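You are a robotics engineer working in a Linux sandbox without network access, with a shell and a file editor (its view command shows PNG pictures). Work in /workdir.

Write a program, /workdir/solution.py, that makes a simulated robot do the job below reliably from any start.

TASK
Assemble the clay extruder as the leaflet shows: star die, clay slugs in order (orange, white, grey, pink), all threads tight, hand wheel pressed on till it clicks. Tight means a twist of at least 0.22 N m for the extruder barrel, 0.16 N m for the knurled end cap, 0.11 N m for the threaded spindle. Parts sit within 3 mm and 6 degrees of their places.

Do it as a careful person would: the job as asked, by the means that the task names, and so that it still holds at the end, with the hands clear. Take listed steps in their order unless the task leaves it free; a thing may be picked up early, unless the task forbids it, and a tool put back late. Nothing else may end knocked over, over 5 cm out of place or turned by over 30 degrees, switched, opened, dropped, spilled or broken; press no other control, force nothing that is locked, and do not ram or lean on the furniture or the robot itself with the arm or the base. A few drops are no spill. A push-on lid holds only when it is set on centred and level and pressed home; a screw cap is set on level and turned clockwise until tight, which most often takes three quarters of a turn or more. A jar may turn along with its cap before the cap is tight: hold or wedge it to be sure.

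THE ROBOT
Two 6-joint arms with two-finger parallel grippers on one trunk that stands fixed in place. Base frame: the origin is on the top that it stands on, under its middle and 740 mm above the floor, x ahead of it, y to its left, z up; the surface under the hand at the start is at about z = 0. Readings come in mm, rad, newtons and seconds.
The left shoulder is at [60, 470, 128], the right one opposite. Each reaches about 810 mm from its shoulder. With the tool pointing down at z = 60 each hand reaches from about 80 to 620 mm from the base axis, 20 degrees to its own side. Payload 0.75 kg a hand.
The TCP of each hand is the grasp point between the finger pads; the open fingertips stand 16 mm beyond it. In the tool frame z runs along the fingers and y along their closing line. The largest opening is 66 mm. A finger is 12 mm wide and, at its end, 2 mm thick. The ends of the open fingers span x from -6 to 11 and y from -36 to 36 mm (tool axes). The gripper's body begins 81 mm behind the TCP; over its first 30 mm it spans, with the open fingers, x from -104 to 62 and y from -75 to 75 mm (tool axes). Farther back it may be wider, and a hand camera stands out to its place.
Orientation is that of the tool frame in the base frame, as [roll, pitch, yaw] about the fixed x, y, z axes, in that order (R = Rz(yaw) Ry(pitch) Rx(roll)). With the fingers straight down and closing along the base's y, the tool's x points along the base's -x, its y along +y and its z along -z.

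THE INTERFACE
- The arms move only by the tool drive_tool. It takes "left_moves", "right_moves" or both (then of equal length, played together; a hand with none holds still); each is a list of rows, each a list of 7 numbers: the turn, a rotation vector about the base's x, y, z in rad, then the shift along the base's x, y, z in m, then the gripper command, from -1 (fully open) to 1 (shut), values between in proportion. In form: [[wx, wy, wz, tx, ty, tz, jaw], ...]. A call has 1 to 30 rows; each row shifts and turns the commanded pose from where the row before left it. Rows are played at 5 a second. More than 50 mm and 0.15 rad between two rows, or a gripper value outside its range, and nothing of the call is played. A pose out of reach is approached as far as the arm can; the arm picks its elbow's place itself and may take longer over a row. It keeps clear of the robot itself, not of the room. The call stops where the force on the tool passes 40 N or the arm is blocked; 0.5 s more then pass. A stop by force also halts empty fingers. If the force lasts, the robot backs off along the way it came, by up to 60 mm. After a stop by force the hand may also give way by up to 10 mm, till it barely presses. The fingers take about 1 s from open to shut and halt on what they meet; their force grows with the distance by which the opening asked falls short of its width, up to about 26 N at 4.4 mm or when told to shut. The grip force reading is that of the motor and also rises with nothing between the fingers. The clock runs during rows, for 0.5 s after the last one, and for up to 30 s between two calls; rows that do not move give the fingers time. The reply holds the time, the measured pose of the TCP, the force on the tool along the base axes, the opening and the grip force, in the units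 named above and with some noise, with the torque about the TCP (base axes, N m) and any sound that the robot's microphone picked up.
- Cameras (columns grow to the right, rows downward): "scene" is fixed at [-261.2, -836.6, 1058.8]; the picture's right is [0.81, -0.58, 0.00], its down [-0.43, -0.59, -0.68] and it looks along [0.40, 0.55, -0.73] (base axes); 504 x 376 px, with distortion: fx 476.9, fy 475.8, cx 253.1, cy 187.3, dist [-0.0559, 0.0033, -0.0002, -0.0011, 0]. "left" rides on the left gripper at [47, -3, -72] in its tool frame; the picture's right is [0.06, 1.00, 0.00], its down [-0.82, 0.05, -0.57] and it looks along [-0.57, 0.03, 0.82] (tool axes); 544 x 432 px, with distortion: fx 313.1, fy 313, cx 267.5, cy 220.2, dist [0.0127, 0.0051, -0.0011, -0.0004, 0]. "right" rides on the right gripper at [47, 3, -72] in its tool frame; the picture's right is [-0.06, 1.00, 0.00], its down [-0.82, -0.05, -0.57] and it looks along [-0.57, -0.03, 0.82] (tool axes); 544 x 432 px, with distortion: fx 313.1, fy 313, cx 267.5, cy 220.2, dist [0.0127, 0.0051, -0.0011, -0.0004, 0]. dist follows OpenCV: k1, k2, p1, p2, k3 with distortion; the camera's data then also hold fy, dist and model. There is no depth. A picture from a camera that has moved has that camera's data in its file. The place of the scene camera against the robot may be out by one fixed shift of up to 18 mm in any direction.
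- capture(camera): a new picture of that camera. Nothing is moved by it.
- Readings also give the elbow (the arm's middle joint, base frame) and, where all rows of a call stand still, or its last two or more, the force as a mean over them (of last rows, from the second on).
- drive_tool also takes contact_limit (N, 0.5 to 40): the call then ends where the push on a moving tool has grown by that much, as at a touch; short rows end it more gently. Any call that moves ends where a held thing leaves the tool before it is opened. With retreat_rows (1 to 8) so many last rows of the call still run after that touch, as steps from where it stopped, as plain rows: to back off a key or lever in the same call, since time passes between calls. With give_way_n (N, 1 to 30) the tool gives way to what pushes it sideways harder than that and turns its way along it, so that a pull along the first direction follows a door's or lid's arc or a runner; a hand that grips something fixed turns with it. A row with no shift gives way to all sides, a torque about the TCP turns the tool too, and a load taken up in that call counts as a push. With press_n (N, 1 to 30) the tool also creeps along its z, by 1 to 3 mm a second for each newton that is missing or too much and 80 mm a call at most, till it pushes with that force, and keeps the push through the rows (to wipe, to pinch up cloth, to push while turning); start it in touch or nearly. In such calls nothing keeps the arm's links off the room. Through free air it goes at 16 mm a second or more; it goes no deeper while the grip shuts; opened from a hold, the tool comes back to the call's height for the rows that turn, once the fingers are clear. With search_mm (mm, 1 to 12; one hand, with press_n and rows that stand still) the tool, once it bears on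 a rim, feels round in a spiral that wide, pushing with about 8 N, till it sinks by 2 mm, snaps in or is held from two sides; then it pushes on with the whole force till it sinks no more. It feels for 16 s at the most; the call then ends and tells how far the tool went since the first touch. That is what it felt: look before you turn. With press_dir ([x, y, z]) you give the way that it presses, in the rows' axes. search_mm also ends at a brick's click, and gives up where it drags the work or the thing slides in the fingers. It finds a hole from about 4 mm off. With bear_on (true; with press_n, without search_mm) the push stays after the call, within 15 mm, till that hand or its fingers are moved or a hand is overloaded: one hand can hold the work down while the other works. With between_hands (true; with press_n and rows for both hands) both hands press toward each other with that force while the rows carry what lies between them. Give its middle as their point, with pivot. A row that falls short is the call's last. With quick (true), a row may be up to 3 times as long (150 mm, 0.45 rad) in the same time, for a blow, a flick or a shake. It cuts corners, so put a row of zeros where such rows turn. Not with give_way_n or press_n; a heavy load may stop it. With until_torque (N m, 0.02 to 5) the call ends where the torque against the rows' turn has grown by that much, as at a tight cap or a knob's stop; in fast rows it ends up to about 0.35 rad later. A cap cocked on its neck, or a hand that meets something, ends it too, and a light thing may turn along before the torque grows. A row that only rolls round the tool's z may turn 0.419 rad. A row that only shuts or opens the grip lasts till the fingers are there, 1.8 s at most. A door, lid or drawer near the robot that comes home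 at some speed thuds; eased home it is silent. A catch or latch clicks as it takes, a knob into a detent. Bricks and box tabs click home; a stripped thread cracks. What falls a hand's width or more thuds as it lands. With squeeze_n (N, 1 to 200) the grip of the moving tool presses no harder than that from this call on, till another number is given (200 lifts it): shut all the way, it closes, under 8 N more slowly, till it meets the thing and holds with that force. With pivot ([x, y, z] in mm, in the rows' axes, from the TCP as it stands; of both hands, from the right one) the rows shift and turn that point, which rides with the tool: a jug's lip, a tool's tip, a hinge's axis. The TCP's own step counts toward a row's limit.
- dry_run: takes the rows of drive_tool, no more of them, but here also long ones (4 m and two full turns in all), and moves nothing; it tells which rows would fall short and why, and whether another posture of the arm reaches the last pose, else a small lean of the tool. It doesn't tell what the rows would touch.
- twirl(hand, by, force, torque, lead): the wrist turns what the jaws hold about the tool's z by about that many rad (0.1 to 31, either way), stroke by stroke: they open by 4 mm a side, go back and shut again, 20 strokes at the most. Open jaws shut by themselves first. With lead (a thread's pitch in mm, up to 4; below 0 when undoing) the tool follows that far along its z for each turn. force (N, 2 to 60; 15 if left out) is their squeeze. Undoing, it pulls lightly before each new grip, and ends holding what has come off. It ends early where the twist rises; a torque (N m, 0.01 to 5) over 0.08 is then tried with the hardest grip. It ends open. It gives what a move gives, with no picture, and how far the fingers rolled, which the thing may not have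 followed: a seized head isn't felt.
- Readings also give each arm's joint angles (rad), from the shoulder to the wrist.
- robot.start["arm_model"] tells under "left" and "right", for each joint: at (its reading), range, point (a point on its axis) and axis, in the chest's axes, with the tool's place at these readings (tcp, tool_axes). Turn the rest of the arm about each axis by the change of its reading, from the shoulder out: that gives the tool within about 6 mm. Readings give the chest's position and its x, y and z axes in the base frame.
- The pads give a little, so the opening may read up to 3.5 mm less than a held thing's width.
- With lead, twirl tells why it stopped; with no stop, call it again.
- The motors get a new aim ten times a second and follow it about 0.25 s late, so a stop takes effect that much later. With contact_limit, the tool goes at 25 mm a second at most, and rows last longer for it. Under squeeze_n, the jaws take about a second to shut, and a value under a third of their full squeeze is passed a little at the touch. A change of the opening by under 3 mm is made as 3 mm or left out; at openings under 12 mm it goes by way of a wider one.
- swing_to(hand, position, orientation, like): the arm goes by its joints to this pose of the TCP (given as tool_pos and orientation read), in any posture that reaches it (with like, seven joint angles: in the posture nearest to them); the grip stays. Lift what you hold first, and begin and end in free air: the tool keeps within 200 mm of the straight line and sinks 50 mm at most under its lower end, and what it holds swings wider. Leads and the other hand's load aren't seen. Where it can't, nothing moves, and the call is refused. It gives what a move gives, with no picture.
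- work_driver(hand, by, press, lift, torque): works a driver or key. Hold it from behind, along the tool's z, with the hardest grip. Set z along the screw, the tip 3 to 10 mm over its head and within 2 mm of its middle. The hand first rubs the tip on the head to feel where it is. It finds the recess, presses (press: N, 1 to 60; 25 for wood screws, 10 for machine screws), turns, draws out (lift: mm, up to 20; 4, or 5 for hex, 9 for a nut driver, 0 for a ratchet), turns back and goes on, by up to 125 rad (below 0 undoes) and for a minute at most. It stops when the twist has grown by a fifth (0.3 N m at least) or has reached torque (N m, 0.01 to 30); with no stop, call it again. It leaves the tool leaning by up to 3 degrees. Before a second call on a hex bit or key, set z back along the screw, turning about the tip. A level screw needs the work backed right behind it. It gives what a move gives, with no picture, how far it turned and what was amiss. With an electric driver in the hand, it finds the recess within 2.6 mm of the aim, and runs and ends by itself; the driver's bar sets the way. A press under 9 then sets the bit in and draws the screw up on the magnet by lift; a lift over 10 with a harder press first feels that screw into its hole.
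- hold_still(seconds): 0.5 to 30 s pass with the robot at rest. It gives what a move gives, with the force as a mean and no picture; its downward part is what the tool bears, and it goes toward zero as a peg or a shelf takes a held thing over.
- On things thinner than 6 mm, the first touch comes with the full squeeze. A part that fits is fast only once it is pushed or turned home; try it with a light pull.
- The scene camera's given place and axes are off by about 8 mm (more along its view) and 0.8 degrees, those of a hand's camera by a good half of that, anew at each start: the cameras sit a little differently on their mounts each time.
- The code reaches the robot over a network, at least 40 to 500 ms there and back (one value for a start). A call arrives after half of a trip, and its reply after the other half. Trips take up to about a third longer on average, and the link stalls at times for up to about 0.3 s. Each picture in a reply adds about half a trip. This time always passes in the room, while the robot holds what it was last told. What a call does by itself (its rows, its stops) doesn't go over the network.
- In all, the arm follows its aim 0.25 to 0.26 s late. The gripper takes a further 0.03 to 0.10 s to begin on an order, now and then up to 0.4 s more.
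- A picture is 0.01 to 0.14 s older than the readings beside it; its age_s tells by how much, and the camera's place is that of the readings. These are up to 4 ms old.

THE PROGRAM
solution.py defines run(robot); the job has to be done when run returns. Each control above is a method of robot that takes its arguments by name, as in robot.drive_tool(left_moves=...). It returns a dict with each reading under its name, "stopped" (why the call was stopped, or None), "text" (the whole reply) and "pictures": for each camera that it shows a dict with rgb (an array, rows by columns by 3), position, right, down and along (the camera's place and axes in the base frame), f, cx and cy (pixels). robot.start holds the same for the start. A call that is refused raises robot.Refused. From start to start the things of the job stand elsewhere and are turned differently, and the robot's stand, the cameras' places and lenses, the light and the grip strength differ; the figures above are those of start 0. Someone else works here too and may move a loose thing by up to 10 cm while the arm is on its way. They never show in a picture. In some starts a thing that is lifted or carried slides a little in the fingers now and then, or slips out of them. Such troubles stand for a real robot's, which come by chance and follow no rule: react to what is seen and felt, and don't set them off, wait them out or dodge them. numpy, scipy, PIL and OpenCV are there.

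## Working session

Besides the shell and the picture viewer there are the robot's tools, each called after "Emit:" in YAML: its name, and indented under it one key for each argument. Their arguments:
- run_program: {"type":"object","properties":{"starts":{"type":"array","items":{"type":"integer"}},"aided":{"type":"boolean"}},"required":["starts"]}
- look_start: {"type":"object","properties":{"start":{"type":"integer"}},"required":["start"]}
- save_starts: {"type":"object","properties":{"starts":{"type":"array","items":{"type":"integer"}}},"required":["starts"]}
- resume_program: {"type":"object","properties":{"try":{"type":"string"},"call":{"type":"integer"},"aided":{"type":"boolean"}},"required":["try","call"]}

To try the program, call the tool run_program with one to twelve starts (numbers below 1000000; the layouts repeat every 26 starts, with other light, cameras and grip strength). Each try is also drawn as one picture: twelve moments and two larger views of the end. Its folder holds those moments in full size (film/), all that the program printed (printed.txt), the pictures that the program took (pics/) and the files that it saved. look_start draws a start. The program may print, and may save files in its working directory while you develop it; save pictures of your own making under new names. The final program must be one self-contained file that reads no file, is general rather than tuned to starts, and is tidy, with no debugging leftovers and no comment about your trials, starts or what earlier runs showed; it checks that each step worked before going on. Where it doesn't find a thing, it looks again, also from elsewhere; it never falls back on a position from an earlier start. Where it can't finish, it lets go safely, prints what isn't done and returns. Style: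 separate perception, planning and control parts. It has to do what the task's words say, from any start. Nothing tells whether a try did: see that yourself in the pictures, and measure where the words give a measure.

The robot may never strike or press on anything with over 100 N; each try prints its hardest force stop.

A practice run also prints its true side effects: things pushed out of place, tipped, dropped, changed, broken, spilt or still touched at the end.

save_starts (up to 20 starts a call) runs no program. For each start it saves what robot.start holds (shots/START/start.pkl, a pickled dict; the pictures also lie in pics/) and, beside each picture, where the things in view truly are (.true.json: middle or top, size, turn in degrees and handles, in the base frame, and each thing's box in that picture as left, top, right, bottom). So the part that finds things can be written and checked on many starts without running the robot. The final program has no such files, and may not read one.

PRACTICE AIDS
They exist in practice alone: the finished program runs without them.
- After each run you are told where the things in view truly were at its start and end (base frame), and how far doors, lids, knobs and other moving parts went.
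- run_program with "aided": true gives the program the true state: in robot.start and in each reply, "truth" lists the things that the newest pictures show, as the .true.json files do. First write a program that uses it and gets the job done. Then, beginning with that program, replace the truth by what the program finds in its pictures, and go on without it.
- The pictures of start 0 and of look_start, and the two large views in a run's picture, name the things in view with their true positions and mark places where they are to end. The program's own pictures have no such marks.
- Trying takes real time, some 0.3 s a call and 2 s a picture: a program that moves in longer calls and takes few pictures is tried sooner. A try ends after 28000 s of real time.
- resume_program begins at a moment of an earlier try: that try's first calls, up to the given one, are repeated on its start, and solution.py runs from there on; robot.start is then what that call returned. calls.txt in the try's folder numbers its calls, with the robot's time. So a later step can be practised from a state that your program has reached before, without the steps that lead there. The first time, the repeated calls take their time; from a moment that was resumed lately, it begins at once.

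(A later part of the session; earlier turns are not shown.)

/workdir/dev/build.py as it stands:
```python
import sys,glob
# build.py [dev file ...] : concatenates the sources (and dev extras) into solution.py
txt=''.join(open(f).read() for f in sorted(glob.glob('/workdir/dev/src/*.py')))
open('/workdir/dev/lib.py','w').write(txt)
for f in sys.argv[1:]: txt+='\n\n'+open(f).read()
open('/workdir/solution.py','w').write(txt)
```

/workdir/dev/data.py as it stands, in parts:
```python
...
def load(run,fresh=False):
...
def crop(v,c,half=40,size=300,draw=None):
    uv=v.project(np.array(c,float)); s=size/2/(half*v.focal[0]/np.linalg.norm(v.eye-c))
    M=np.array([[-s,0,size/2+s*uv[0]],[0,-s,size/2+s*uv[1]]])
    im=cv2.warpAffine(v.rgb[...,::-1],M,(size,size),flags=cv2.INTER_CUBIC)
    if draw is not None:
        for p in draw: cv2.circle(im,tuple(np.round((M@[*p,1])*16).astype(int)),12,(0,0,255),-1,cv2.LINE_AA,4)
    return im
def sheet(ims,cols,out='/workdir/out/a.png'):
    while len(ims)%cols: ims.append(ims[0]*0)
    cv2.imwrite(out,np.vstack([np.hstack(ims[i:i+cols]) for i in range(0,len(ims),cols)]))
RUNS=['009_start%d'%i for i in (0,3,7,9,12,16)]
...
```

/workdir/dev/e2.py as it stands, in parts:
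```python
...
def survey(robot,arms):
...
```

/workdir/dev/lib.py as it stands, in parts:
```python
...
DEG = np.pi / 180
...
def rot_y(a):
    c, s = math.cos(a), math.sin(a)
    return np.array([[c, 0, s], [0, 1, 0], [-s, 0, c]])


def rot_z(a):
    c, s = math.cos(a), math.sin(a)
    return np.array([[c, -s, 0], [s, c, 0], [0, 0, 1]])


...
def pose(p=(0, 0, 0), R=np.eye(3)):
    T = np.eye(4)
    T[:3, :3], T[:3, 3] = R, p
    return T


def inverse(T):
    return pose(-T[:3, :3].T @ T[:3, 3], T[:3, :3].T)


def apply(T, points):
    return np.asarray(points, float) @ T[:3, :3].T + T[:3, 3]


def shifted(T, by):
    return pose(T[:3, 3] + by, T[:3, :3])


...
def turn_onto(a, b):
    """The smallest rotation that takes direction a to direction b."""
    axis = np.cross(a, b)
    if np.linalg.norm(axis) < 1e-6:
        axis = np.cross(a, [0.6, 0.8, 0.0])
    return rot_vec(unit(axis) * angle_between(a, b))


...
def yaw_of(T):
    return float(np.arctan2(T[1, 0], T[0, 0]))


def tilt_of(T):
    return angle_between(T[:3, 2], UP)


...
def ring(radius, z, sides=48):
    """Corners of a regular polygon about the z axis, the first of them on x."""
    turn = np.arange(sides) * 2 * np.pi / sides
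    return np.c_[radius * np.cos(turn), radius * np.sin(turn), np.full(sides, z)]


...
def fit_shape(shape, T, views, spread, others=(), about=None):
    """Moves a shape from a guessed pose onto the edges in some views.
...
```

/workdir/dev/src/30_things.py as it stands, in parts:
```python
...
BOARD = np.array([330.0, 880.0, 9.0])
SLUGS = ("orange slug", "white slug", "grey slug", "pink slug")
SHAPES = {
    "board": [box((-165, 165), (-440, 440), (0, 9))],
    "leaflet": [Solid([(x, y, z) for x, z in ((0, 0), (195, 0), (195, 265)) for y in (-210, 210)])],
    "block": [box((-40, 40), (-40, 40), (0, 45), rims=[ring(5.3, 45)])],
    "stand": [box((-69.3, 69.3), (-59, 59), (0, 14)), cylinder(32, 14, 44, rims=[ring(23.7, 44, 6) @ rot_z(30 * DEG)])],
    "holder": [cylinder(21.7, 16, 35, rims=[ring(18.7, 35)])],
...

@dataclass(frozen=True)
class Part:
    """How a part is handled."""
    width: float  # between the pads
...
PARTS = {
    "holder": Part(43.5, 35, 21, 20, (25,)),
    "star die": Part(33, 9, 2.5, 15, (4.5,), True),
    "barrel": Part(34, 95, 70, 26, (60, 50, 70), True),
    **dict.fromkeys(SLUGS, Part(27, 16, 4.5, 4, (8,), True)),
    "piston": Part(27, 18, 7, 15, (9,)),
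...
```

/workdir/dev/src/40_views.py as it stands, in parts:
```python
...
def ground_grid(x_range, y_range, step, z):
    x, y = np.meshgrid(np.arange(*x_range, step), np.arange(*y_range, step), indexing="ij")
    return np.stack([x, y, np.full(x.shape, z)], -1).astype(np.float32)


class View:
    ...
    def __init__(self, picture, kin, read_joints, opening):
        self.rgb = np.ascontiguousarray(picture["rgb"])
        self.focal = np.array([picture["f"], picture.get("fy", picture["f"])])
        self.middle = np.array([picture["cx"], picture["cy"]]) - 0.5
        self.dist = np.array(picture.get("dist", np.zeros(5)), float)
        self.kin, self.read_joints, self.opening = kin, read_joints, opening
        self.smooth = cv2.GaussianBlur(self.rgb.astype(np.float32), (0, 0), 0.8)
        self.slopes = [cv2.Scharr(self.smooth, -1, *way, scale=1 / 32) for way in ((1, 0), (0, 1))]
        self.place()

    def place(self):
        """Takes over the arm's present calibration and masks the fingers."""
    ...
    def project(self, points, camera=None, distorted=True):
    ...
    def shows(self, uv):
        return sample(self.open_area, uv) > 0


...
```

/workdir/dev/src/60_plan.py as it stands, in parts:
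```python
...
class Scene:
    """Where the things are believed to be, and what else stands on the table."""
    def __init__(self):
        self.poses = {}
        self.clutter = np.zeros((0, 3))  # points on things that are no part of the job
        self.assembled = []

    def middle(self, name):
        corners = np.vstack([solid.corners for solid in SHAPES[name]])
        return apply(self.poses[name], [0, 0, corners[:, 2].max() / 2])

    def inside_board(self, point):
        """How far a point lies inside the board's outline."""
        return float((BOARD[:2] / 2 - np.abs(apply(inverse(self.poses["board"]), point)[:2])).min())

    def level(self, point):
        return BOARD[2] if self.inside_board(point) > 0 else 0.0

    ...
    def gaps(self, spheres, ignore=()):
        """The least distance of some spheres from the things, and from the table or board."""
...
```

```bash
cd /workdir; cat > dev/src/50_find.py <<'E'


# ======================================================================================
# Perception: finding the things
# ======================================================================================

TINTS = {"leaflet": "pale", "stand": "green", "block": "pine", "holder": "blue", "cap": "blue", "star die": "gold",
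         "square die": "dark", "piston": "dark", "wheel": "dark", "barrel": "steel", "spindle": "steel",
         "orange slug": "orange", "white slug": "pale", "grey slug": "pale", "pink slug": "pink"}
MAP_STEP = 2.5
MAP_RANGE = (30, 700), (-560, 520)


def ramp(x, low, high):
    return np.clip((x - low) / (high - low), 0, 1)


def against_wood(view):
    """Redness, blueness and lightness of each pixel, as logarithms against the wood about it."""
    r, g, b = cv2.split(np.log(view.smooth + 6))
    red, blue = r - g, b - g
    warm = (red > 0.08) & (blue < -0.15) & (view.open_area > 0)
    if warm.any():
        red, blue = red - np.median(red[warm]), blue - np.median(blue[warm])
    wood = (np.hypot(red, blue) < 0.06) * view.open_area.astype(np.float32) + 1e-4
    total, count = (cv2.GaussianBlur(cv2.resize(a, None, fx=1 / 8, fy=1 / 8, interpolation=cv2.INTER_AREA), (0, 0), 6)
                    for a in (g * wood, wood))
    return red, blue, g - cv2.resize(total / count, g.shape[::-1])


def tint_maps(view):
    """How much each pixel has of each tint, from 0 to 1."""
    if not view.tints:
        red, blue, light = against_wood(view)
        cool, green = blue - red, ramp(-red - blue, 0.08, 0.18) * ramp(-red, 0.26, 0.36)
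        plain = ramp(cool, 0.25, 0.42) * ramp(cool, 0.85, 0.7) * (1 - green) * ramp(red, -0.04, -0.13)
        view.tints = {
            "blue": ramp(cool, 0.7, 0.95) * (1 - green),
            "green": green,
            "pink": ramp(red + blue, 0.17, 0.28) * ramp(blue, 0.2, 0.3) * ramp(cool, 0.7, 0.6),
            "orange": ramp(red + 0.4 * blue, 0.05, 0.14) * ramp(blue, 0.25, 0.17),
            "gold": np.maximum(ramp(blue, -0.1, -0.25), 0.7 * ramp(light, 0.2, 0.35) * ramp(red, -0.08, -0.15) * ramp(red + blue, 0.12, 0.02)),
            "dark": plain * ramp(light, 0.03, -0.12),
            "pale": plain * ramp(light, -0.08, 0.06),
            "steel": ramp(cool, 0.1, 0.35) * ramp(cool, 0.85, 0.7) * (1 - green),
            "pine": ramp(light, 0.15, 0.35) * ramp(np.abs(blue), 0.2, 0.1),
            "odd": np.maximum(ramp(np.hypot(red, blue), 0.12, 0.25) * ramp(light, 0.1, -0.05), ramp(np.hypot(red, blue), 0.3, 0.4)),
            "light": light}
    return view.tints


def silhouette(name, T, view):
    mask = np.zeros(view.open_area.shape, np.uint8)
    for solid in SHAPES[name]:
        corners = apply(T, solid.corners)
        if ((corners - view.eye) @ view.camera[:3, 2]).min() < 15:
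            corners = np.vstack([corners, apply(T, solid.edges[:, :3])])
            corners = corners[(corners - view.eye) @ view.camera[:3, 2] > 15]
        if len(corners) > 2:
            cv2.fillConvexPoly(mask, cv2.convexHull(np.round(view.project(corners, distorted=False)).astype(np.int32)), 1)
    return mask


def tint_of(name, T, views, tint):
    """The mean of a tint within a thing's outline and in a band about it."""
    sums = np.zeros((2, 2))
    for view in views:
        mask = silhouette(name, T, view)
        for row, area in zip(sums, (cv2.erode(mask, np.ones((3, 3))), cv2.dilate(mask, np.ones((15, 15))) - mask)):
            values = tint_maps(view)[tint][(area & view.open_area) > 0]
            row += values.sum(), len(values)
    return sums[:, 0] / np.maximum(sums[:, 1], 1)


def tint_from_above(views, masks, tint, z):
    """A map of the table with a tint's mean over all views at one height, and the views' weight."""
    grid = ground_grid(*MAP_RANGE, MAP_STEP, z)
    total, weights = np.zeros((2, *grid.shape[:2]), np.float32)
    for view, mask in zip(views, masks):
        uv = view.project(grid).astype(np.float32)
        weight = cv2.remap(mask, uv, None, cv2.INTER_NEAREST) * ramp(np.linalg.norm(grid - view.eye, axis=-1), 600, 250)
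        total += weight * cv2.remap(tint_maps(view)[tint].astype(np.float32), uv, None, cv2.INTER_LINEAR)
        weights += weight
    return grid, total / (weights + 0.05), weights


def resting_ways(name):
    """The orientations in which a thing may rest, and how high its middle then is."""
    reach = max(solid.high[0] for solid in SHAPES[name])
    turns = {"stand": 180, "block": 90}.get(name, 1)
    ways = [(rot_z(yaw * DEG), height_of(name) / 2) for yaw in range(0, turns, 12)]
    if name == "spindle":
        ways = [(rot_z(yaw * DEG) @ rot_y(84 * DEG), 11) for yaw in range(0, 360, 10)]
    elif name in (*SLUGS, "barrel", "piston"):
        ways += [(rot_z(yaw * DEG) @ rot_y(90 * DEG), reach) for yaw in range(0, 180, 12 if name == "barrel" else 30)]
    return ways


def footprint(name, R):
    """A filter that answers to a thing's outline from above, with nothing like it about."""
    outlines = [(solid.corners - [0, 0, height_of(name) / 2]) @ R[:2].T / MAP_STEP for solid in SHAPES[name]]
    half = int(max(np.abs(o).max() for o in outlines)) + 7
    mask = np.zeros((2 * half + 1,) * 2, np.uint8)
    for outline in outlines:
        cv2.fillConvexPoly(mask, cv2.convexHull(np.round(outline[:, ::-1] + half).astype(np.int32)), 1)
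    band = cv2.dilate(mask, np.ones((11, 11))) - cv2.dilate(mask, np.ones((3, 3)))
    return (mask / mask.sum() - band / band.sum()).astype(np.float32)


def guesses(scene, name, grid, votes):
    """Rough poses where the map of a thing's tint shows something like it."""
    ways = resting_ways(name)
    answers = np.array([cv2.filter2D(votes, -1, footprint(name, R)) for R, _ in ways])
    best = answers.max(0)
    peaks = np.argwhere((best == cv2.dilate(best, np.ones((13, 13)))) & (best > max(0.12, 0.45 * best.max())))
    for row, col in sorted(peaks, key=lambda p: -best[tuple(p)])[:5]:
        point = grid[row, col].astype(float)
        order = np.argsort(-answers[:, row, col])
        tried = {0, *order[:2]} if len(ways) > 7 else range(len(ways))
        for R, height in (ways[i] for i in tried):
            yield pose([*point[:2], scene.level(point) + height], R) @ pose([0, 0, -height_of(name) / 2])


def best_views(views, point, count=4):
    def merit(view):
        uv = view.project(point + ring(15, 0, 6))
        return view.shows(uv).mean() / np.linalg.norm(point - view.eye)
    return sorted((v for v in views if merit(v) > 0), key=merit, reverse=True)[:count]


def refine(scene, name, T, views, slack):
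    """Fits a thing that rests within slack mm of a guess: its pose and how well it fits (0 to 1)."""
    middle = apply(T, [0, 0, height_of(name) / 2])
    views = best_views(views, middle)
    others = [(SHAPES[n], P) for n, P in scene.poses.items()
              if n not in (name, "board") and np.linalg.norm(P[:2, 3] - middle[:2]) < 130]
    reach = max(solid.high[0] for solid in SHAPES[name])
    rough = slack > 4
    if tilt_of(T) > 60 * DEG:
        about = pose(middle, rot_z(math.atan2(T[1, 2], T[0, 2])))
        tries = [(T, (slack, slack, 4 if rough else 0.5, 0, 5 if rough else 1.5, (20 if reach < 15 else 8) if rough else 4))]
    else:
        spin = (8 if rough else 3) * (name in ("stand", "block"))
        about, tries = pose(middle), [(T, (slack, slack, 0.5, 0, 0, spin))]
        if name in PARTS and abs(scene.inside_board(middle)) < reach + 3 and name not in scene.assembled:
            about = pose(middle, turn_onto(np.array([1.0, 0, 0]), scene.off_board(middle)))
            upright = pose([0, 0, -height_of(name) / 2])
            tries = [(shifted(pose(middle * [1, 1, 0]), [0, 0, z]), (slack, slack, 0.5, 0, 0, 0)) for z in (0, BOARD[2])]
            slope = pose([*middle[:2], 4.5 + height_of(name) / 2], about[:3, :3] @ rot_y(25 * DEG)) @ upright
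            tries.append((slope if rough or tilt_of(T) < 8 * DEG else T, (slack, slack, 1.5, 1.5, 9, 0)))
    T, support = max((fit_shape(SHAPES[name], guess, views, spread, others, about) for guess, spread in tries), key=lambda f: f[1])
    inside, outside = tint_of(name, T, views, TINTS[name])
    return T, support * float(ramp(inside - 0.7 * outside, 0.0, 0.45))


def find_board(specks, views):
    """The board's pose, roughly from the heights of the table's specks, then from its edges."""
    high = specks[:, 2] > BOARD[2] / 2
    centres = ground_grid((250, 450), (-150, 150), 4.0, 0.0).reshape(-1, 3).astype(float)
    wrong = (np.all(np.abs(specks[:, :2] - centres[:, None, :2]) < BOARD[:2] / 2, axis=2) != high).sum(1)
    return fit_shape(SHAPES["board"], pose(centres[wrong <= wrong.min() + 2].mean(0)), views, (10, 16, 0, 0, 0, 2))[0]


def find_leaflet(views):
    """The leaflet's pose, from the wide pale face behind the board; None if it isn't seen."""
    grid, votes, _ = tint_from_above(views, [view.open_area for view in views], "pale", 3.0)
    width, depth = int(420 / MAP_STEP), int(25 / MAP_STEP)
    step = np.full((2 * depth + 1, width + 2 * depth + 1), -1.0, np.float32)
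    step[depth:, depth:-depth] = 1
    answer = cv2.filter2D(votes, -1, step / (width * depth))
    row, col = np.unravel_index(answer.argmax(), answer.shape)
    if answer[row, col] < 0.2:
        return None
    return fit_shape(SHAPES["leaflet"], pose([*grid[row, col, :2], 0]), views, (6, 10, 0, 0, 0, 3))[0]


def find_things(scene, views, names):
    """Looks for these things in the views and enters those that it finds in the scene."""
    for name in names:
        scene.poses.pop(name, None)
    masks = [view.open_area * np.prod([1 - silhouette(n, T, view) for n, T in scene.poses.items() if n != "board"], 0, np.uint8)
             for view in views]
    maps, fits_found = {}, []
    for name in names:
        key = TINTS[name], {"block": 50, "holder": 36, "star die": 14, "square die": 16, "spindle": 17}.get(name, 23)
        if key not in maps:
            maps[key] = tint_from_above(views, masks, *key)[:2]
        fits_found += [(name, *refine(scene, name, T, views, 6)) for T in guesses(scene, name, *maps[key])]
    for name, T, quality in sorted(fits_found, key=lambda f: -f[2] * (1 + 0.1 * (tilt_of(f[1]) < 60 * DEG))):
        middle = apply(T, [0, 0, height_of(name) / 2])
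        if quality > 0.25 and name not in scene.poses and scene.gaps(np.r_[middle, 0][None])[0] > 4:
            scene.poses[name] = T
            scene.quality[name] = quality
    pale = [name for name in ("white slug", "grey slug") if name in names and name in scene.poses]
    places = [scene.poses.pop(name) for name in pale]
    lights = [tint_of("white slug", T, best_views(views, T[:3, 3]), "light")[0] for T in places]
    if len(pale) == 1 and "white slug" in names:
        pale = ["white slug" if lights[0] > 0.28 else "grey slug"]
    scene.poses.update(zip(pale, (places[i] for i in np.argsort(lights)[::-1])))
    scene.lights=lights


def find_clutter(scene, views):
    """Points on whatever else stands on the table."""
    masks = [view.open_area * np.prod([1 - silhouette(n, T, view) for n, T in scene.poses.items() if n != "board"], 0, np.uint8)
             for view in views]
    grid, votes, weights = tint_from_above(views, masks, "odd", 30.0)
    solid = cv2.morphologyEx(((votes > 0.75) & (weights > 0.5)).astype(np.uint8), cv2.MORPH_OPEN, np.ones((7, 7)))
    points = grid[::4, ::4][solid[::4, ::4] > 0].astype(float)
    points = np.array([p for p in points if scene.gaps(np.r_[p, 0][None])[0] > 15]).reshape(-1, 3)
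    return np.vstack([points + [0, 0, rise] for rise in (-15, 10, 35)])
E
python3 - <<'E'
s=open('/workdir/dev/src/40_views.py').read()
s=s.replace("        self.place()\n\n    def place","        self.tints = {}\n        self.place()\n\n    def place")
open('/workdir/dev/src/40_views.py','w').write(s)
s=open('/workdir/dev/src/30_things.py').read()
s=s.replace('''

@dataclass(frozen=True)''','''

def height_of(name):
    return max(solid.high[2] for solid in SHAPES[name])


@dataclass(frozen=True)''')
open('/workdir/dev/src/30_things.py','w').write(s)
s=open('/workdir/dev/src/60_plan.py').read()
s=s.replace('''        corners = np.vstack([solid.corners for solid in SHAPES[name]])
        return apply(self.poses[name], [0, 0, corners[:, 2].max() / 2])
''','''        return apply(self.poses[name], [0, 0, height_of(name) / 2])
''')
s=s.replace('''    def level(self''','''    def off_board(self, point):
        """The level direction that leads over the board's nearest edge."""
        local = apply(inverse(self.poses["board"]), point)[:2]
        axis = (BOARD[:2] / 2 - np.abs(local)).argmin()
        return self.poses["board"][:3, axis] * np.sign(local[axis])

    def level(self''').replace("        self.assembled = []\n","        self.assembled = []\n        self.quality = {}\n")
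open('/workdir/dev/src/60_plan.py','w').write(s)
E
cat > dev/td.py <<'E'
import sys,glob; sys.path.insert(0,'/workdir/dev')
from data import *
def check(sc,truth):
    names=[n for n in truth if n in TINTS and n!='leaflet']
    d={n:sc.middle(n)-truth[n]['centre'] for n in names if n in sc.poses}
    sh=np.median(list(d.values()),0)*[1,1,0]; o=[]
    for n in names:
        if n not in d: o.append(n+' MISSING'); continue
        e=d[n]-sh; t=np.degrees(tilt_of(sc.poses[n])); tt=truth[n]['tilt']; bad=np.linalg.norm(e)>3.5 or min(abs(t-tt),abs(180-t-tt))>5
        if bad or sc.quality.get(n,1)<0.45: o.append('%s%s q%.2f %s'%('!!' if bad else '',n,sc.quality.get(n,0),'%s t%d/%d'%(np.round(e),t,tt) if bad else ''))
    for n,off in (('board',0),('leaflet',97)):
        if n in truth: o.append('%s %s y%.1f'%(n,np.round((apply(sc.poses[n],[off,0,0])-truth[n]['centre']-sh)[:2]),np.degrees(yaw_of(sc.poses[n]))-truth[n]['yaw']-90))
    return '; '.join(o)
if __name__=='__main__':
  runs=sys.argv[1:] or sorted(os.path.basename(os.path.dirname(f)) for f in glob.glob('/workdir/runs/*/survey.pkl'))
  for run in runs:
    D=load(run); V=D['views']; sc=Scene(); t0=time.time()
    sc.poses['board']=find_board(D['specks'],V); sc.poses['leaflet']=find_leaflet(V); t1=time.time()
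    find_things(sc,V,[n for n in TINTS if n!='leaflet']); t2=time.time(); sc.clutter=find_clutter(sc,V)
    print(run,'%.0f+%.0fs'%(t1-t0,t2-t1),check(sc,D['truth']),np.array(sc.lights),len(sc.clutter)//3,flush=True)
    pickle.dump(sc,open(f'/workdir/runs/{run}/scene.pkl','wb'))
E
python3 dev/build.py; export OMP_NUM_THREADS=1 OPENBLAS_NUM_THREADS=1; (python3 dev/td.py 009_start{0,3,7,9,12,16} > /tmp/g1 2>&1 & python3 dev/td.py 008_start{2,5} 014_start{18,20,21,23} > /tmp/g2 2>&1; wait); cat /tmp/g1 /tmp/g2
```

```text
009_start0 1+10s !!orange slug q0.33 [ 0. -2.  4.] t0/27; grey slug q0.42 ; spindle q0.35 ; board [-1.  0.] y-0.4; leaflet [ 2. -2.] y-0.1 [0.04 0.32] 103
009_start3 1+9s spindle MISSING; board [-2. -3.] y0.1; leaflet [2. 1.] y0.1 [0.15 0.33] 28
009_start7 1+10s !!spindle q0.28 [-4.  4.  1.] t83/77; board [1. 2.] y0.0; leaflet [2. 1.] y-0.1 [0.14 0.54] 58
009_start9 1+10s spindle q0.41 ; board [-0.  2.] y-0.6; leaflet [ 2. -2.] y-0.2 [0.08 0.42] 45
009_start12 1+10s holder MISSING; grey slug q0.40 ; !!spindle q0.31 [-6. -0. -1.] t83/83; board [0. 1.] y-0.3; leaflet [ 4. -2.] y-0.5 [0.13 0.41] 46
009_start16 1+9s holder MISSING; spindle MISSING; board [ 0. -1.] y-0.2; leaflet [ 3. -2.] y-0.4 [0.58 0.01] 36
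008_start2 1+9s orange slug q0.39 ; !!white slug q0.60 [4. 0. 0.] t0/0; grey slug q0.39 ; spindle MISSING; !!square die q0.70 [-4. -2. -0.] t0/0; board [-1.  2.] y0.6; leaflet [2. 3.] y0.7 [0.13 0.36] 50
008_start5 1+9s star die q0.29 ; grey slug q0.41 ; !!spindle q0.33 [4. 2. 5.] t89/90; board [ 0. -0.] y0.4; leaflet [3. 1.] y0.6 [0.19 0.34] 60
014_start18 1+9s !!star die q0.81 [-3. -2. -1.] t0/0; !!piston q0.67 [ 4.  0. -0.] t0/0; !!spindle q0.36 [ 2. -0. -3.] t87/83; !!wheel q0.83 [-4.  1. -0.] t0/0; !!square die q0.57 [-4. -2. -0.] t0/0; !!block q0.82 [ 3.  2. -1.] t0/0; board [-1. -0.] y0.2; leaflet [2. 3.] y0.8 [0.22 0.44] 57
014_start20 1+9s !!white slug q0.59 [ 0. -0.  6.] t94/0; spindle MISSING; board [-0.  0.] y-0.3; leaflet [ 3. -1.] y-0.2 [0.15 0.32] 50
014_start21 1+10s !!holder q0.68 [-4. -1. -0.] t0/0; !!star die q0.66 [ 0. -1. -1.] t28/34; !!white slug q0.59 [ 4. -1.  0.] t0/0; !!spindle q0.37 [3. 4. 4.] t77/77; !!wheel q0.86 [-5.  1. -0.] t0/0; !!square die q0.70 [-5. -2. -1.] t0/0; board [-1. -0.] y1.2; leaflet [1. 4.] y0.8 [0.16 0.44] 51
014_start23 1+11s !!spindle q0.32 [ 5.  0. -1.] t80/83; board [-0.  0.] y-0.0; leaflet [ 3. -1.] y0.0 [0.13 0.42] 45
```

```bash
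cd /workdir; python3 - <<'E'
import sys; sys.path.insert(0,'/workdir/dev')
from data import *
ims=[]
for run in RUNS:
    D=load(run); sc=pickle.load(open(f'runs/{run}/scene.pkl','rb'))
    for v in D['close'].get('spindle',[])[:1]:
        c=np.array(D['truth']['spindle']['centre'],float); c[2]=20
        # metric ortho picture at z=20
        g=ground_grid((c[0]-70,c[0]+70),(c[1]-70,c[1]+70),0.25,19.)
        im=cv2.remap(v.rgb[...,::-1].copy(),v.project(g).astype(np.float32),None,cv2.INTER_CUBIC)
        ims.append(im)
    if run in('009_start12',):
        for v in best_views(D['views'],np.array(D['truth']['holder']['centre'],float))[:1]: ims.append(crop(v,D['truth']['holder']['centre'],70,560))
sheet(ims,3)
E
```

```text
(no output)
```

View /workdir/out/a.png

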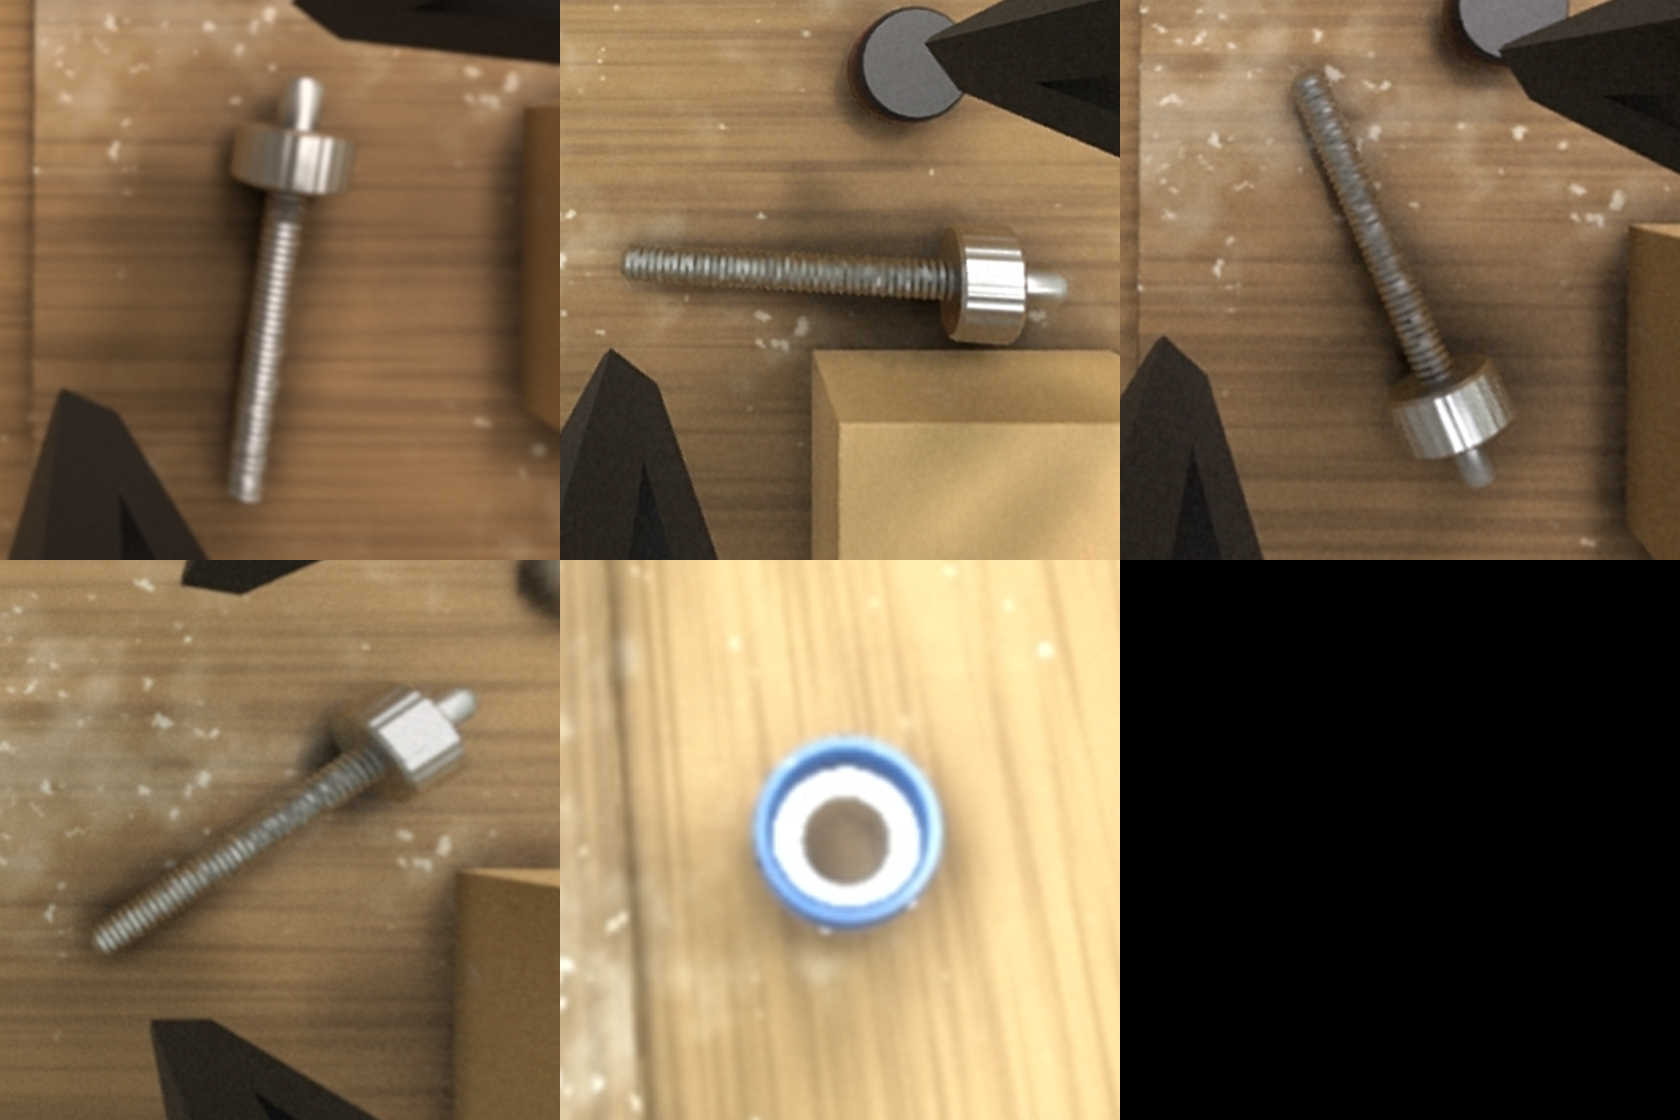

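```bash
cd /workdir; ls; ls dev dev/src; wc -l dev/src/*
```

```text
dev
out
pics
runs
shots
solution.py
start0
dev:
ba.py
ba2.py
base0.py
build.py
data.py
devlog.py
e1.py
e2.py
e3.py
fing.py
fing2.py
fit.py
geo.py
harness.py
kin.py
lib.py
m.py
mont.py
sfm.py
src
stats.py
t1.py
t2.py
t3.py
t4.py
t5.py
tc.py
tc2.py
td.py

dev/src:
10_geometry.py
20_robot.py
30_things.py
40_views.py
45_fit.py
50_find.py
60_plan.py
70_arm.py
  172 dev/src/10_geometry.py
   74 dev/src/20_robot.py
   50 dev/src/30_things.py
  228 dev/src/40_views.py
   99 dev/src/45_fit.py
  211 dev/src/50_find.py
  208 dev/src/60_plan.py
  119 dev/src/70_arm.py
 1161 total
```

```bash
cd /workdir/dev; cat src/10_geometry.py src/20_robot.py src/30_things.py
```

```text
"""Assembles the clay extruder with two arms and their hand cameras.

The file has four parts: models (geometry, robot, things), perception, planning and control.
Lengths are in mm, angles in rad, poses are 4 x 4 matrices in the base frame.
"""
import itertools
import math
from dataclasses import dataclass, field

import cv2
import numpy as np
from scipy.optimize import least_squares
from scipy.spatial import ConvexHull
from scipy.spatial.distance import cdist
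from scipy.spatial.transform import Rotation


class Trouble(Exception):
    """A step did not work; the message tells what was seen or felt."""


# ======================================================================================
# Models: geometry
# ======================================================================================

DEG = np.pi / 180
UP = np.array([0.0, 0.0, 1.0])


def rot_y(a):
    c, s = math.cos(a), math.sin(a)
    return np.array([[c, 0, s], [0, 1, 0], [-s, 0, c]])


def rot_z(a):
    c, s = math.cos(a), math.sin(a)
    return np.array([[c, -s, 0], [s, c, 0], [0, 0, 1]])


def rot_vec(w):
    return cv2.Rodrigues(np.asarray(w, float))[0]


def vec_rot(R):
    return Rotation.from_matrix(R).as_rotvec()


def pose(p=(0, 0, 0), R=np.eye(3)):
    T = np.eye(4)
    T[:3, :3], T[:3, 3] = R, p
    return T


def inverse(T):
    return pose(-T[:3, :3].T @ T[:3, 3], T[:3, :3].T)


def apply(T, points):
    return np.asarray(points, float) @ T[:3, :3].T + T[:3, 3]


def shifted(T, by):
    return pose(T[:3, 3] + by, T[:3, :3])


def unit(v):
    return v / np.maximum(np.linalg.norm(v, axis=-1, keepdims=True), 1e-9)


def angle_between(a, b):
    return math.acos(max(-1.0, min(1.0, a @ b / math.sqrt((a @ a) * (b @ b)))))


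def wrap(a, period=2 * np.pi):
    return (a + period / 2) % period - period / 2


def turn_onto(a, b):
    """The smallest rotation that takes direction a to direction b."""
    axis = np.cross(a, b)
    if np.linalg.norm(axis) < 1e-6:
        axis = np.cross(a, [0.6, 0.8, 0.0])
    return rot_vec(unit(axis) * angle_between(a, b))


def between(a, b, step):
    """Poses along the straight way from a (left out) to b, about step mm apart."""
    shift, turn = b[:3, 3] - a[:3, 3], vec_rot(b[:3, :3] @ a[:3, :3].T)
    count = 1 + int(max(np.linalg.norm(shift), 150 * np.linalg.norm(turn)) / step)
    return [pose(a[:3, 3] + t * shift, rot_vec(t * turn) @ a[:3, :3]) for t in np.arange(1, count + 1) / count]


def yaw_of(T):
    return float(np.arctan2(T[1, 0], T[0, 0]))


def tilt_of(T):
    return angle_between(T[:3, 2], UP)


def pointing_down(yaw, lean=0.0):
    """Tool axes with the camera looking towards yaw and the fingers leaning that way."""
    return rot_z(yaw) @ rot_y(np.pi - lean)



def ring(radius, z, sides=48):
    """Corners of a regular polygon about the z axis, the first of them on x."""
    turn = np.arange(sides) * 2 * np.pi / sides
    return np.c_[radius * np.cos(turn), radius * np.sin(turn), np.full(sides, z)]


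def edge_pieces(a, b, normal, other_normal):
    """Cuts an edge into short pieces: rows of middle, extent and its two faces' normals."""
    count = int(np.linalg.norm(b - a) / 2.5) + 1
    middles = a + (np.arange(count)[:, None] + 0.5) / count * (b - a)
    return np.c_[middles, np.tile(np.r_[(b - a) / count, normal, other_normal], (count, 1))]


class Solid:
    """A convex body, with the rims of any holes in its upper and lower face."""

    def __init__(self, corners, rims=()):
        self.corners = np.asarray(corners, float)
        self.low, self.high = self.corners.min(0), self.corners.max(0)
        hull = ConvexHull(self.corners)
        self.planes = np.unique(hull.equations.round(5), axis=0)
        normals, edges = hull.equations[:, :3], []
        for face, (triangle, neighbours) in enumerate(zip(hull.simplices, hull.neighbors)):
            for k, other in enumerate(neighbours):
                if other > face and normals[face] @ normals[other] < 0.9999:
                    edges.append(edge_pieces(*self.corners[np.delete(triangle, k)], normals[face], normals[other]))
        for rim in rims:
            normal = UP * np.sign(rim[0, 2] - self.corners[:, 2].mean())
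            edges += [edge_pieces(a, b, normal, normal) for a, b in zip(rim, np.roll(rim, 1, axis=0))]
        self.edges = np.vstack(edges)

    def outline(self, eye):
        """Middles and extents of the pieces of edge that show from a place."""
        middle, extent, normal, other = np.split(self.edges, 4, axis=1)
        facing, other_facing = (((eye - middle) * n).sum(1) > 0 for n in (normal, other))
        bend = (normal * other).sum(1)
        shown = (facing != other_facing) | (facing & ((bend < 0.6) | (bend > 0.9999)))
        return middle[shown], extent[shown]

    def distance(self, points):
        """How far points lie outside (at least)."""
        return (points @ self.planes[:, :3].T + self.planes[:, 3]).max(-1)

    def hides(self, points, eye):
        """Which points lie in or behind this body, seen from a place."""
        at_eye = self.planes[:, :3] @ eye + self.planes[:, 3] + 0.2
        at_point = points @ self.planes[:, :3].T + self.planes[:, 3] + 0.2
        crossing = at_eye / np.where(at_eye == at_point, 1e-9, at_eye - at_point)
        enters = np.where(at_point < at_eye, crossing, 0).max(1)
        leaves = np.where(at_point > at_eye, crossing, 1).min(1)
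        return enters < np.minimum(leaves, 1)


def turned(profile, sides=48, rims=()):
    """A body of revolution from (radius, height) pairs."""
    return Solid(np.vstack([ring(r, z, sides) for r, z in profile]), rims)


def cylinder(radius, low, high, fillet=0.0, rims=()):
    arc = np.arange(4) * np.pi / 6 if fillet else [0.0]
    return turned([(radius - fillet * (1 - np.cos(a)), z + way * fillet * (np.sin(a) - 1))
                   for a in arc for z, way in ((low, -1), (high, 1))], rims=rims)


def box(x_range, y_range, z_range, rims=()):
    return Solid(list(itertools.product(x_range, y_range, z_range)), rims)

# ======================================================================================
# Models: the robot
# ======================================================================================

SIDES = {"right": 1, "left": -1}
UPPER_ARM = np.array([60.0, 0.0, 300.0])
FOREARM, HAND = 300.0, 200.0
FULL_OPENING, FINGERTIP = 66.0, 16.0
PAD_X = 3.0  # the middle of the pads along the tool's x
# Outline of a shut finger as its camera sees it: front edge, tip and outer edge.
FINGER_OUTLINE = np.array([[-18.23, 4.61, -30], [-1.35, -0.13, 15.75], [8.78, 0.08, 16.41], [17.33, 23.12, -30]])


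class Kinematics:
    """One arm's joints and its camera mount; calibration fills in offsets and mount."""

    def __init__(self, side, start):
        model = start["arm_model"][side]
        self.mirror = SIDES[side]
        self.shoulder = np.round(start["chest position"]) + model["point"][1]
        self.limits = np.delete(np.array(model["range"]), 2, axis=0)
        self.offsets = np.zeros(6)  # true joint angles less the read ones
        roll = Rotation.from_euler("xyz", [-35.0, 0, 90 + 3.43 * self.mirror], degrees=True)
        self.mount = pose([47, 3 * self.mirror, -72], roll.as_matrix())

    def chain(self, q):
        """Elbow, wrist and tool pose at joint angles q."""
        upper = rot_z(self.mirror * q[0]) @ rot_y(q[1])
        fore = upper @ rot_y(q[2])
        tool = fore @ rot_z(self.mirror * q[3]) @ rot_y(q[4]) @ rot_z(self.mirror * q[5])
        elbow = self.shoulder + upper @ UPPER_ARM
        wrist = elbow + FOREARM * fore[:, 2]
        return elbow, wrist, pose(wrist + HAND * tool[:, 2], tool)

    def tool(self, q):
        return self.chain(q)[2]

    def joints(self, T):
        """Joint angles for a tool pose, elbow up; None if it is too far away."""
        d = T[:3, 3] - HAND * T[:3, 2] - self.shoulder
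        upper, bend = np.linalg.norm(UPPER_ARM), np.arctan2(UPPER_ARM[0], UPPER_ARM[2])
        cosine = (d @ d - upper ** 2 - FOREARM ** 2) / (2 * upper * FOREARM)
        if abs(cosine) > 1:
            return None
        knee, azimuth = np.arccos(cosine), np.arctan2(d[1], d[0])
        rise = np.arctan2(np.hypot(d[0], d[1]), d[2])
        rise -= np.arctan2(FOREARM * np.sin(knee), upper + FOREARM * np.cos(knee))
        W = (rot_z(azimuth) @ rot_y(rise + knee)).T @ T[:3, :3]
        return np.array([self.mirror * azimuth, rise - bend, knee + bend,
                         self.mirror * np.arctan2(W[1, 2], W[0, 2]), np.arccos(np.clip(W[2, 2], -1, 1)),
                         self.mirror * np.arctan2(W[2, 1], -W[2, 0])])

    def ease(self, q):
        """How far (rad) a posture is from joint limits, full stretch and a straight wrist."""
        if q is None:
            return -1.0
        to_limits = np.minimum(q - self.limits[:, 0], self.limits[:, 1] - q).min()
        return float(min(to_limits - 0.1, q[2] - 0.5, q[4] - 0.3, 2.0 - abs(q[3]), q[0] + 0.6, 1.75 - q[0]))

    def reaches(self, T):
        return self.ease(self.joints(T)) > 0

    def bearing(self, point):
        """Direction and level distance of a point from the shoulder."""
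        d = np.asarray(point)[:2] - self.shoulder[:2]
        return float(np.arctan2(d[1], d[0])), float(np.hypot(*d))

    def around_shoulder(self, azimuth, radius, height, turn=0.0, lean=0.0):
        """A tool pose given in polar terms; angles count towards the other arm."""
        azimuth, turn = self.mirror * azimuth, self.mirror * turn
        p = self.shoulder[:2] + radius * np.array([np.cos(azimuth), np.sin(azimuth)])
        return pose([*p, height], pointing_down(azimuth + turn, lean))



# ======================================================================================
# Models: the things (each stands on its own z = 0, with its axis along z)
# ======================================================================================

BOARD = np.array([330.0, 880.0, 9.0])
SLUGS = ("orange slug", "white slug", "grey slug", "pink slug")
SHAPES = {
    "board": [box((-165, 165), (-440, 440), (0, 9))],
    "leaflet": [Solid([(x, y, z) for x, z in ((0, 0), (195, 0), (195, 265)) for y in (-210, 210)])],
    "block": [box((-40, 40), (-40, 40), (0, 45), rims=[ring(5.3, 45)])],
    "stand": [box((-69.3, 69.3), (-59, 59), (0, 14)), cylinder(32, 14, 44, rims=[ring(23.7, 44, 6) @ rot_z(30 * DEG)])],
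    "holder": [cylinder(21.7, 16, 35, rims=[ring(18.7, 35)])],
    "star die": [cylinder(16.3, 0, 8.7)],
    "square die": [cylinder(16.3, 0, 8.7)],
    "barrel": [cylinder(17, 0, 95, rims=[ring(15, 0), ring(15, 95)])],
    **dict.fromkeys(SLUGS, [turned([(11.8, 0), (13.1, 4), (13.5, 8), (13.1, 12), (11.8, 16)])]),
    "piston": [cylinder(13.4, 0, 18)],
    "cap": [turned([(22, 0), (22, 21.5), (20.5, 23)], rims=[ring(5.8, 23)])],
    "spindle": [cylinder(5, 0, 80), cylinder(14, 80, 96), cylinder(4, 96, 108)],
    "wheel": [turned([(27, 0), (27, 13.2), (22, 17), (5, 19)])],
}


def height_of(name):
    return max(solid.high[2] for solid in SHAPES[name])


@dataclass(frozen=True)
class Part:
    """How a part is handled."""
    width: float  # between the pads
    height: float
    tips: float  # how high the fingertips stay when it is taken from above
    squeeze: float
    side_holds: tuple  # heights on its axis at which it can be taken from the side
    either_way_up: bool = False


PARTS = {
    "holder": Part(43.5, 35, 21, 20, (25,)),
    "star die": Part(33, 9, 2.5, 15, (4.5,), True),
    "barrel": Part(34, 95, 70, 26, (60, 50, 70), True),
    **dict.fromkeys(SLUGS, Part(27, 16, 4.5, 4, (8,), True)),
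    "piston": Part(27, 18, 7, 15, (9,)),
    "cap": Part(44.5, 23, 7, 20, (12,)),
    "spindle": Part(28, 108, 80, 26, (88,)),
    "wheel": Part(54, 19, 3, 26, (8,)),
}
```

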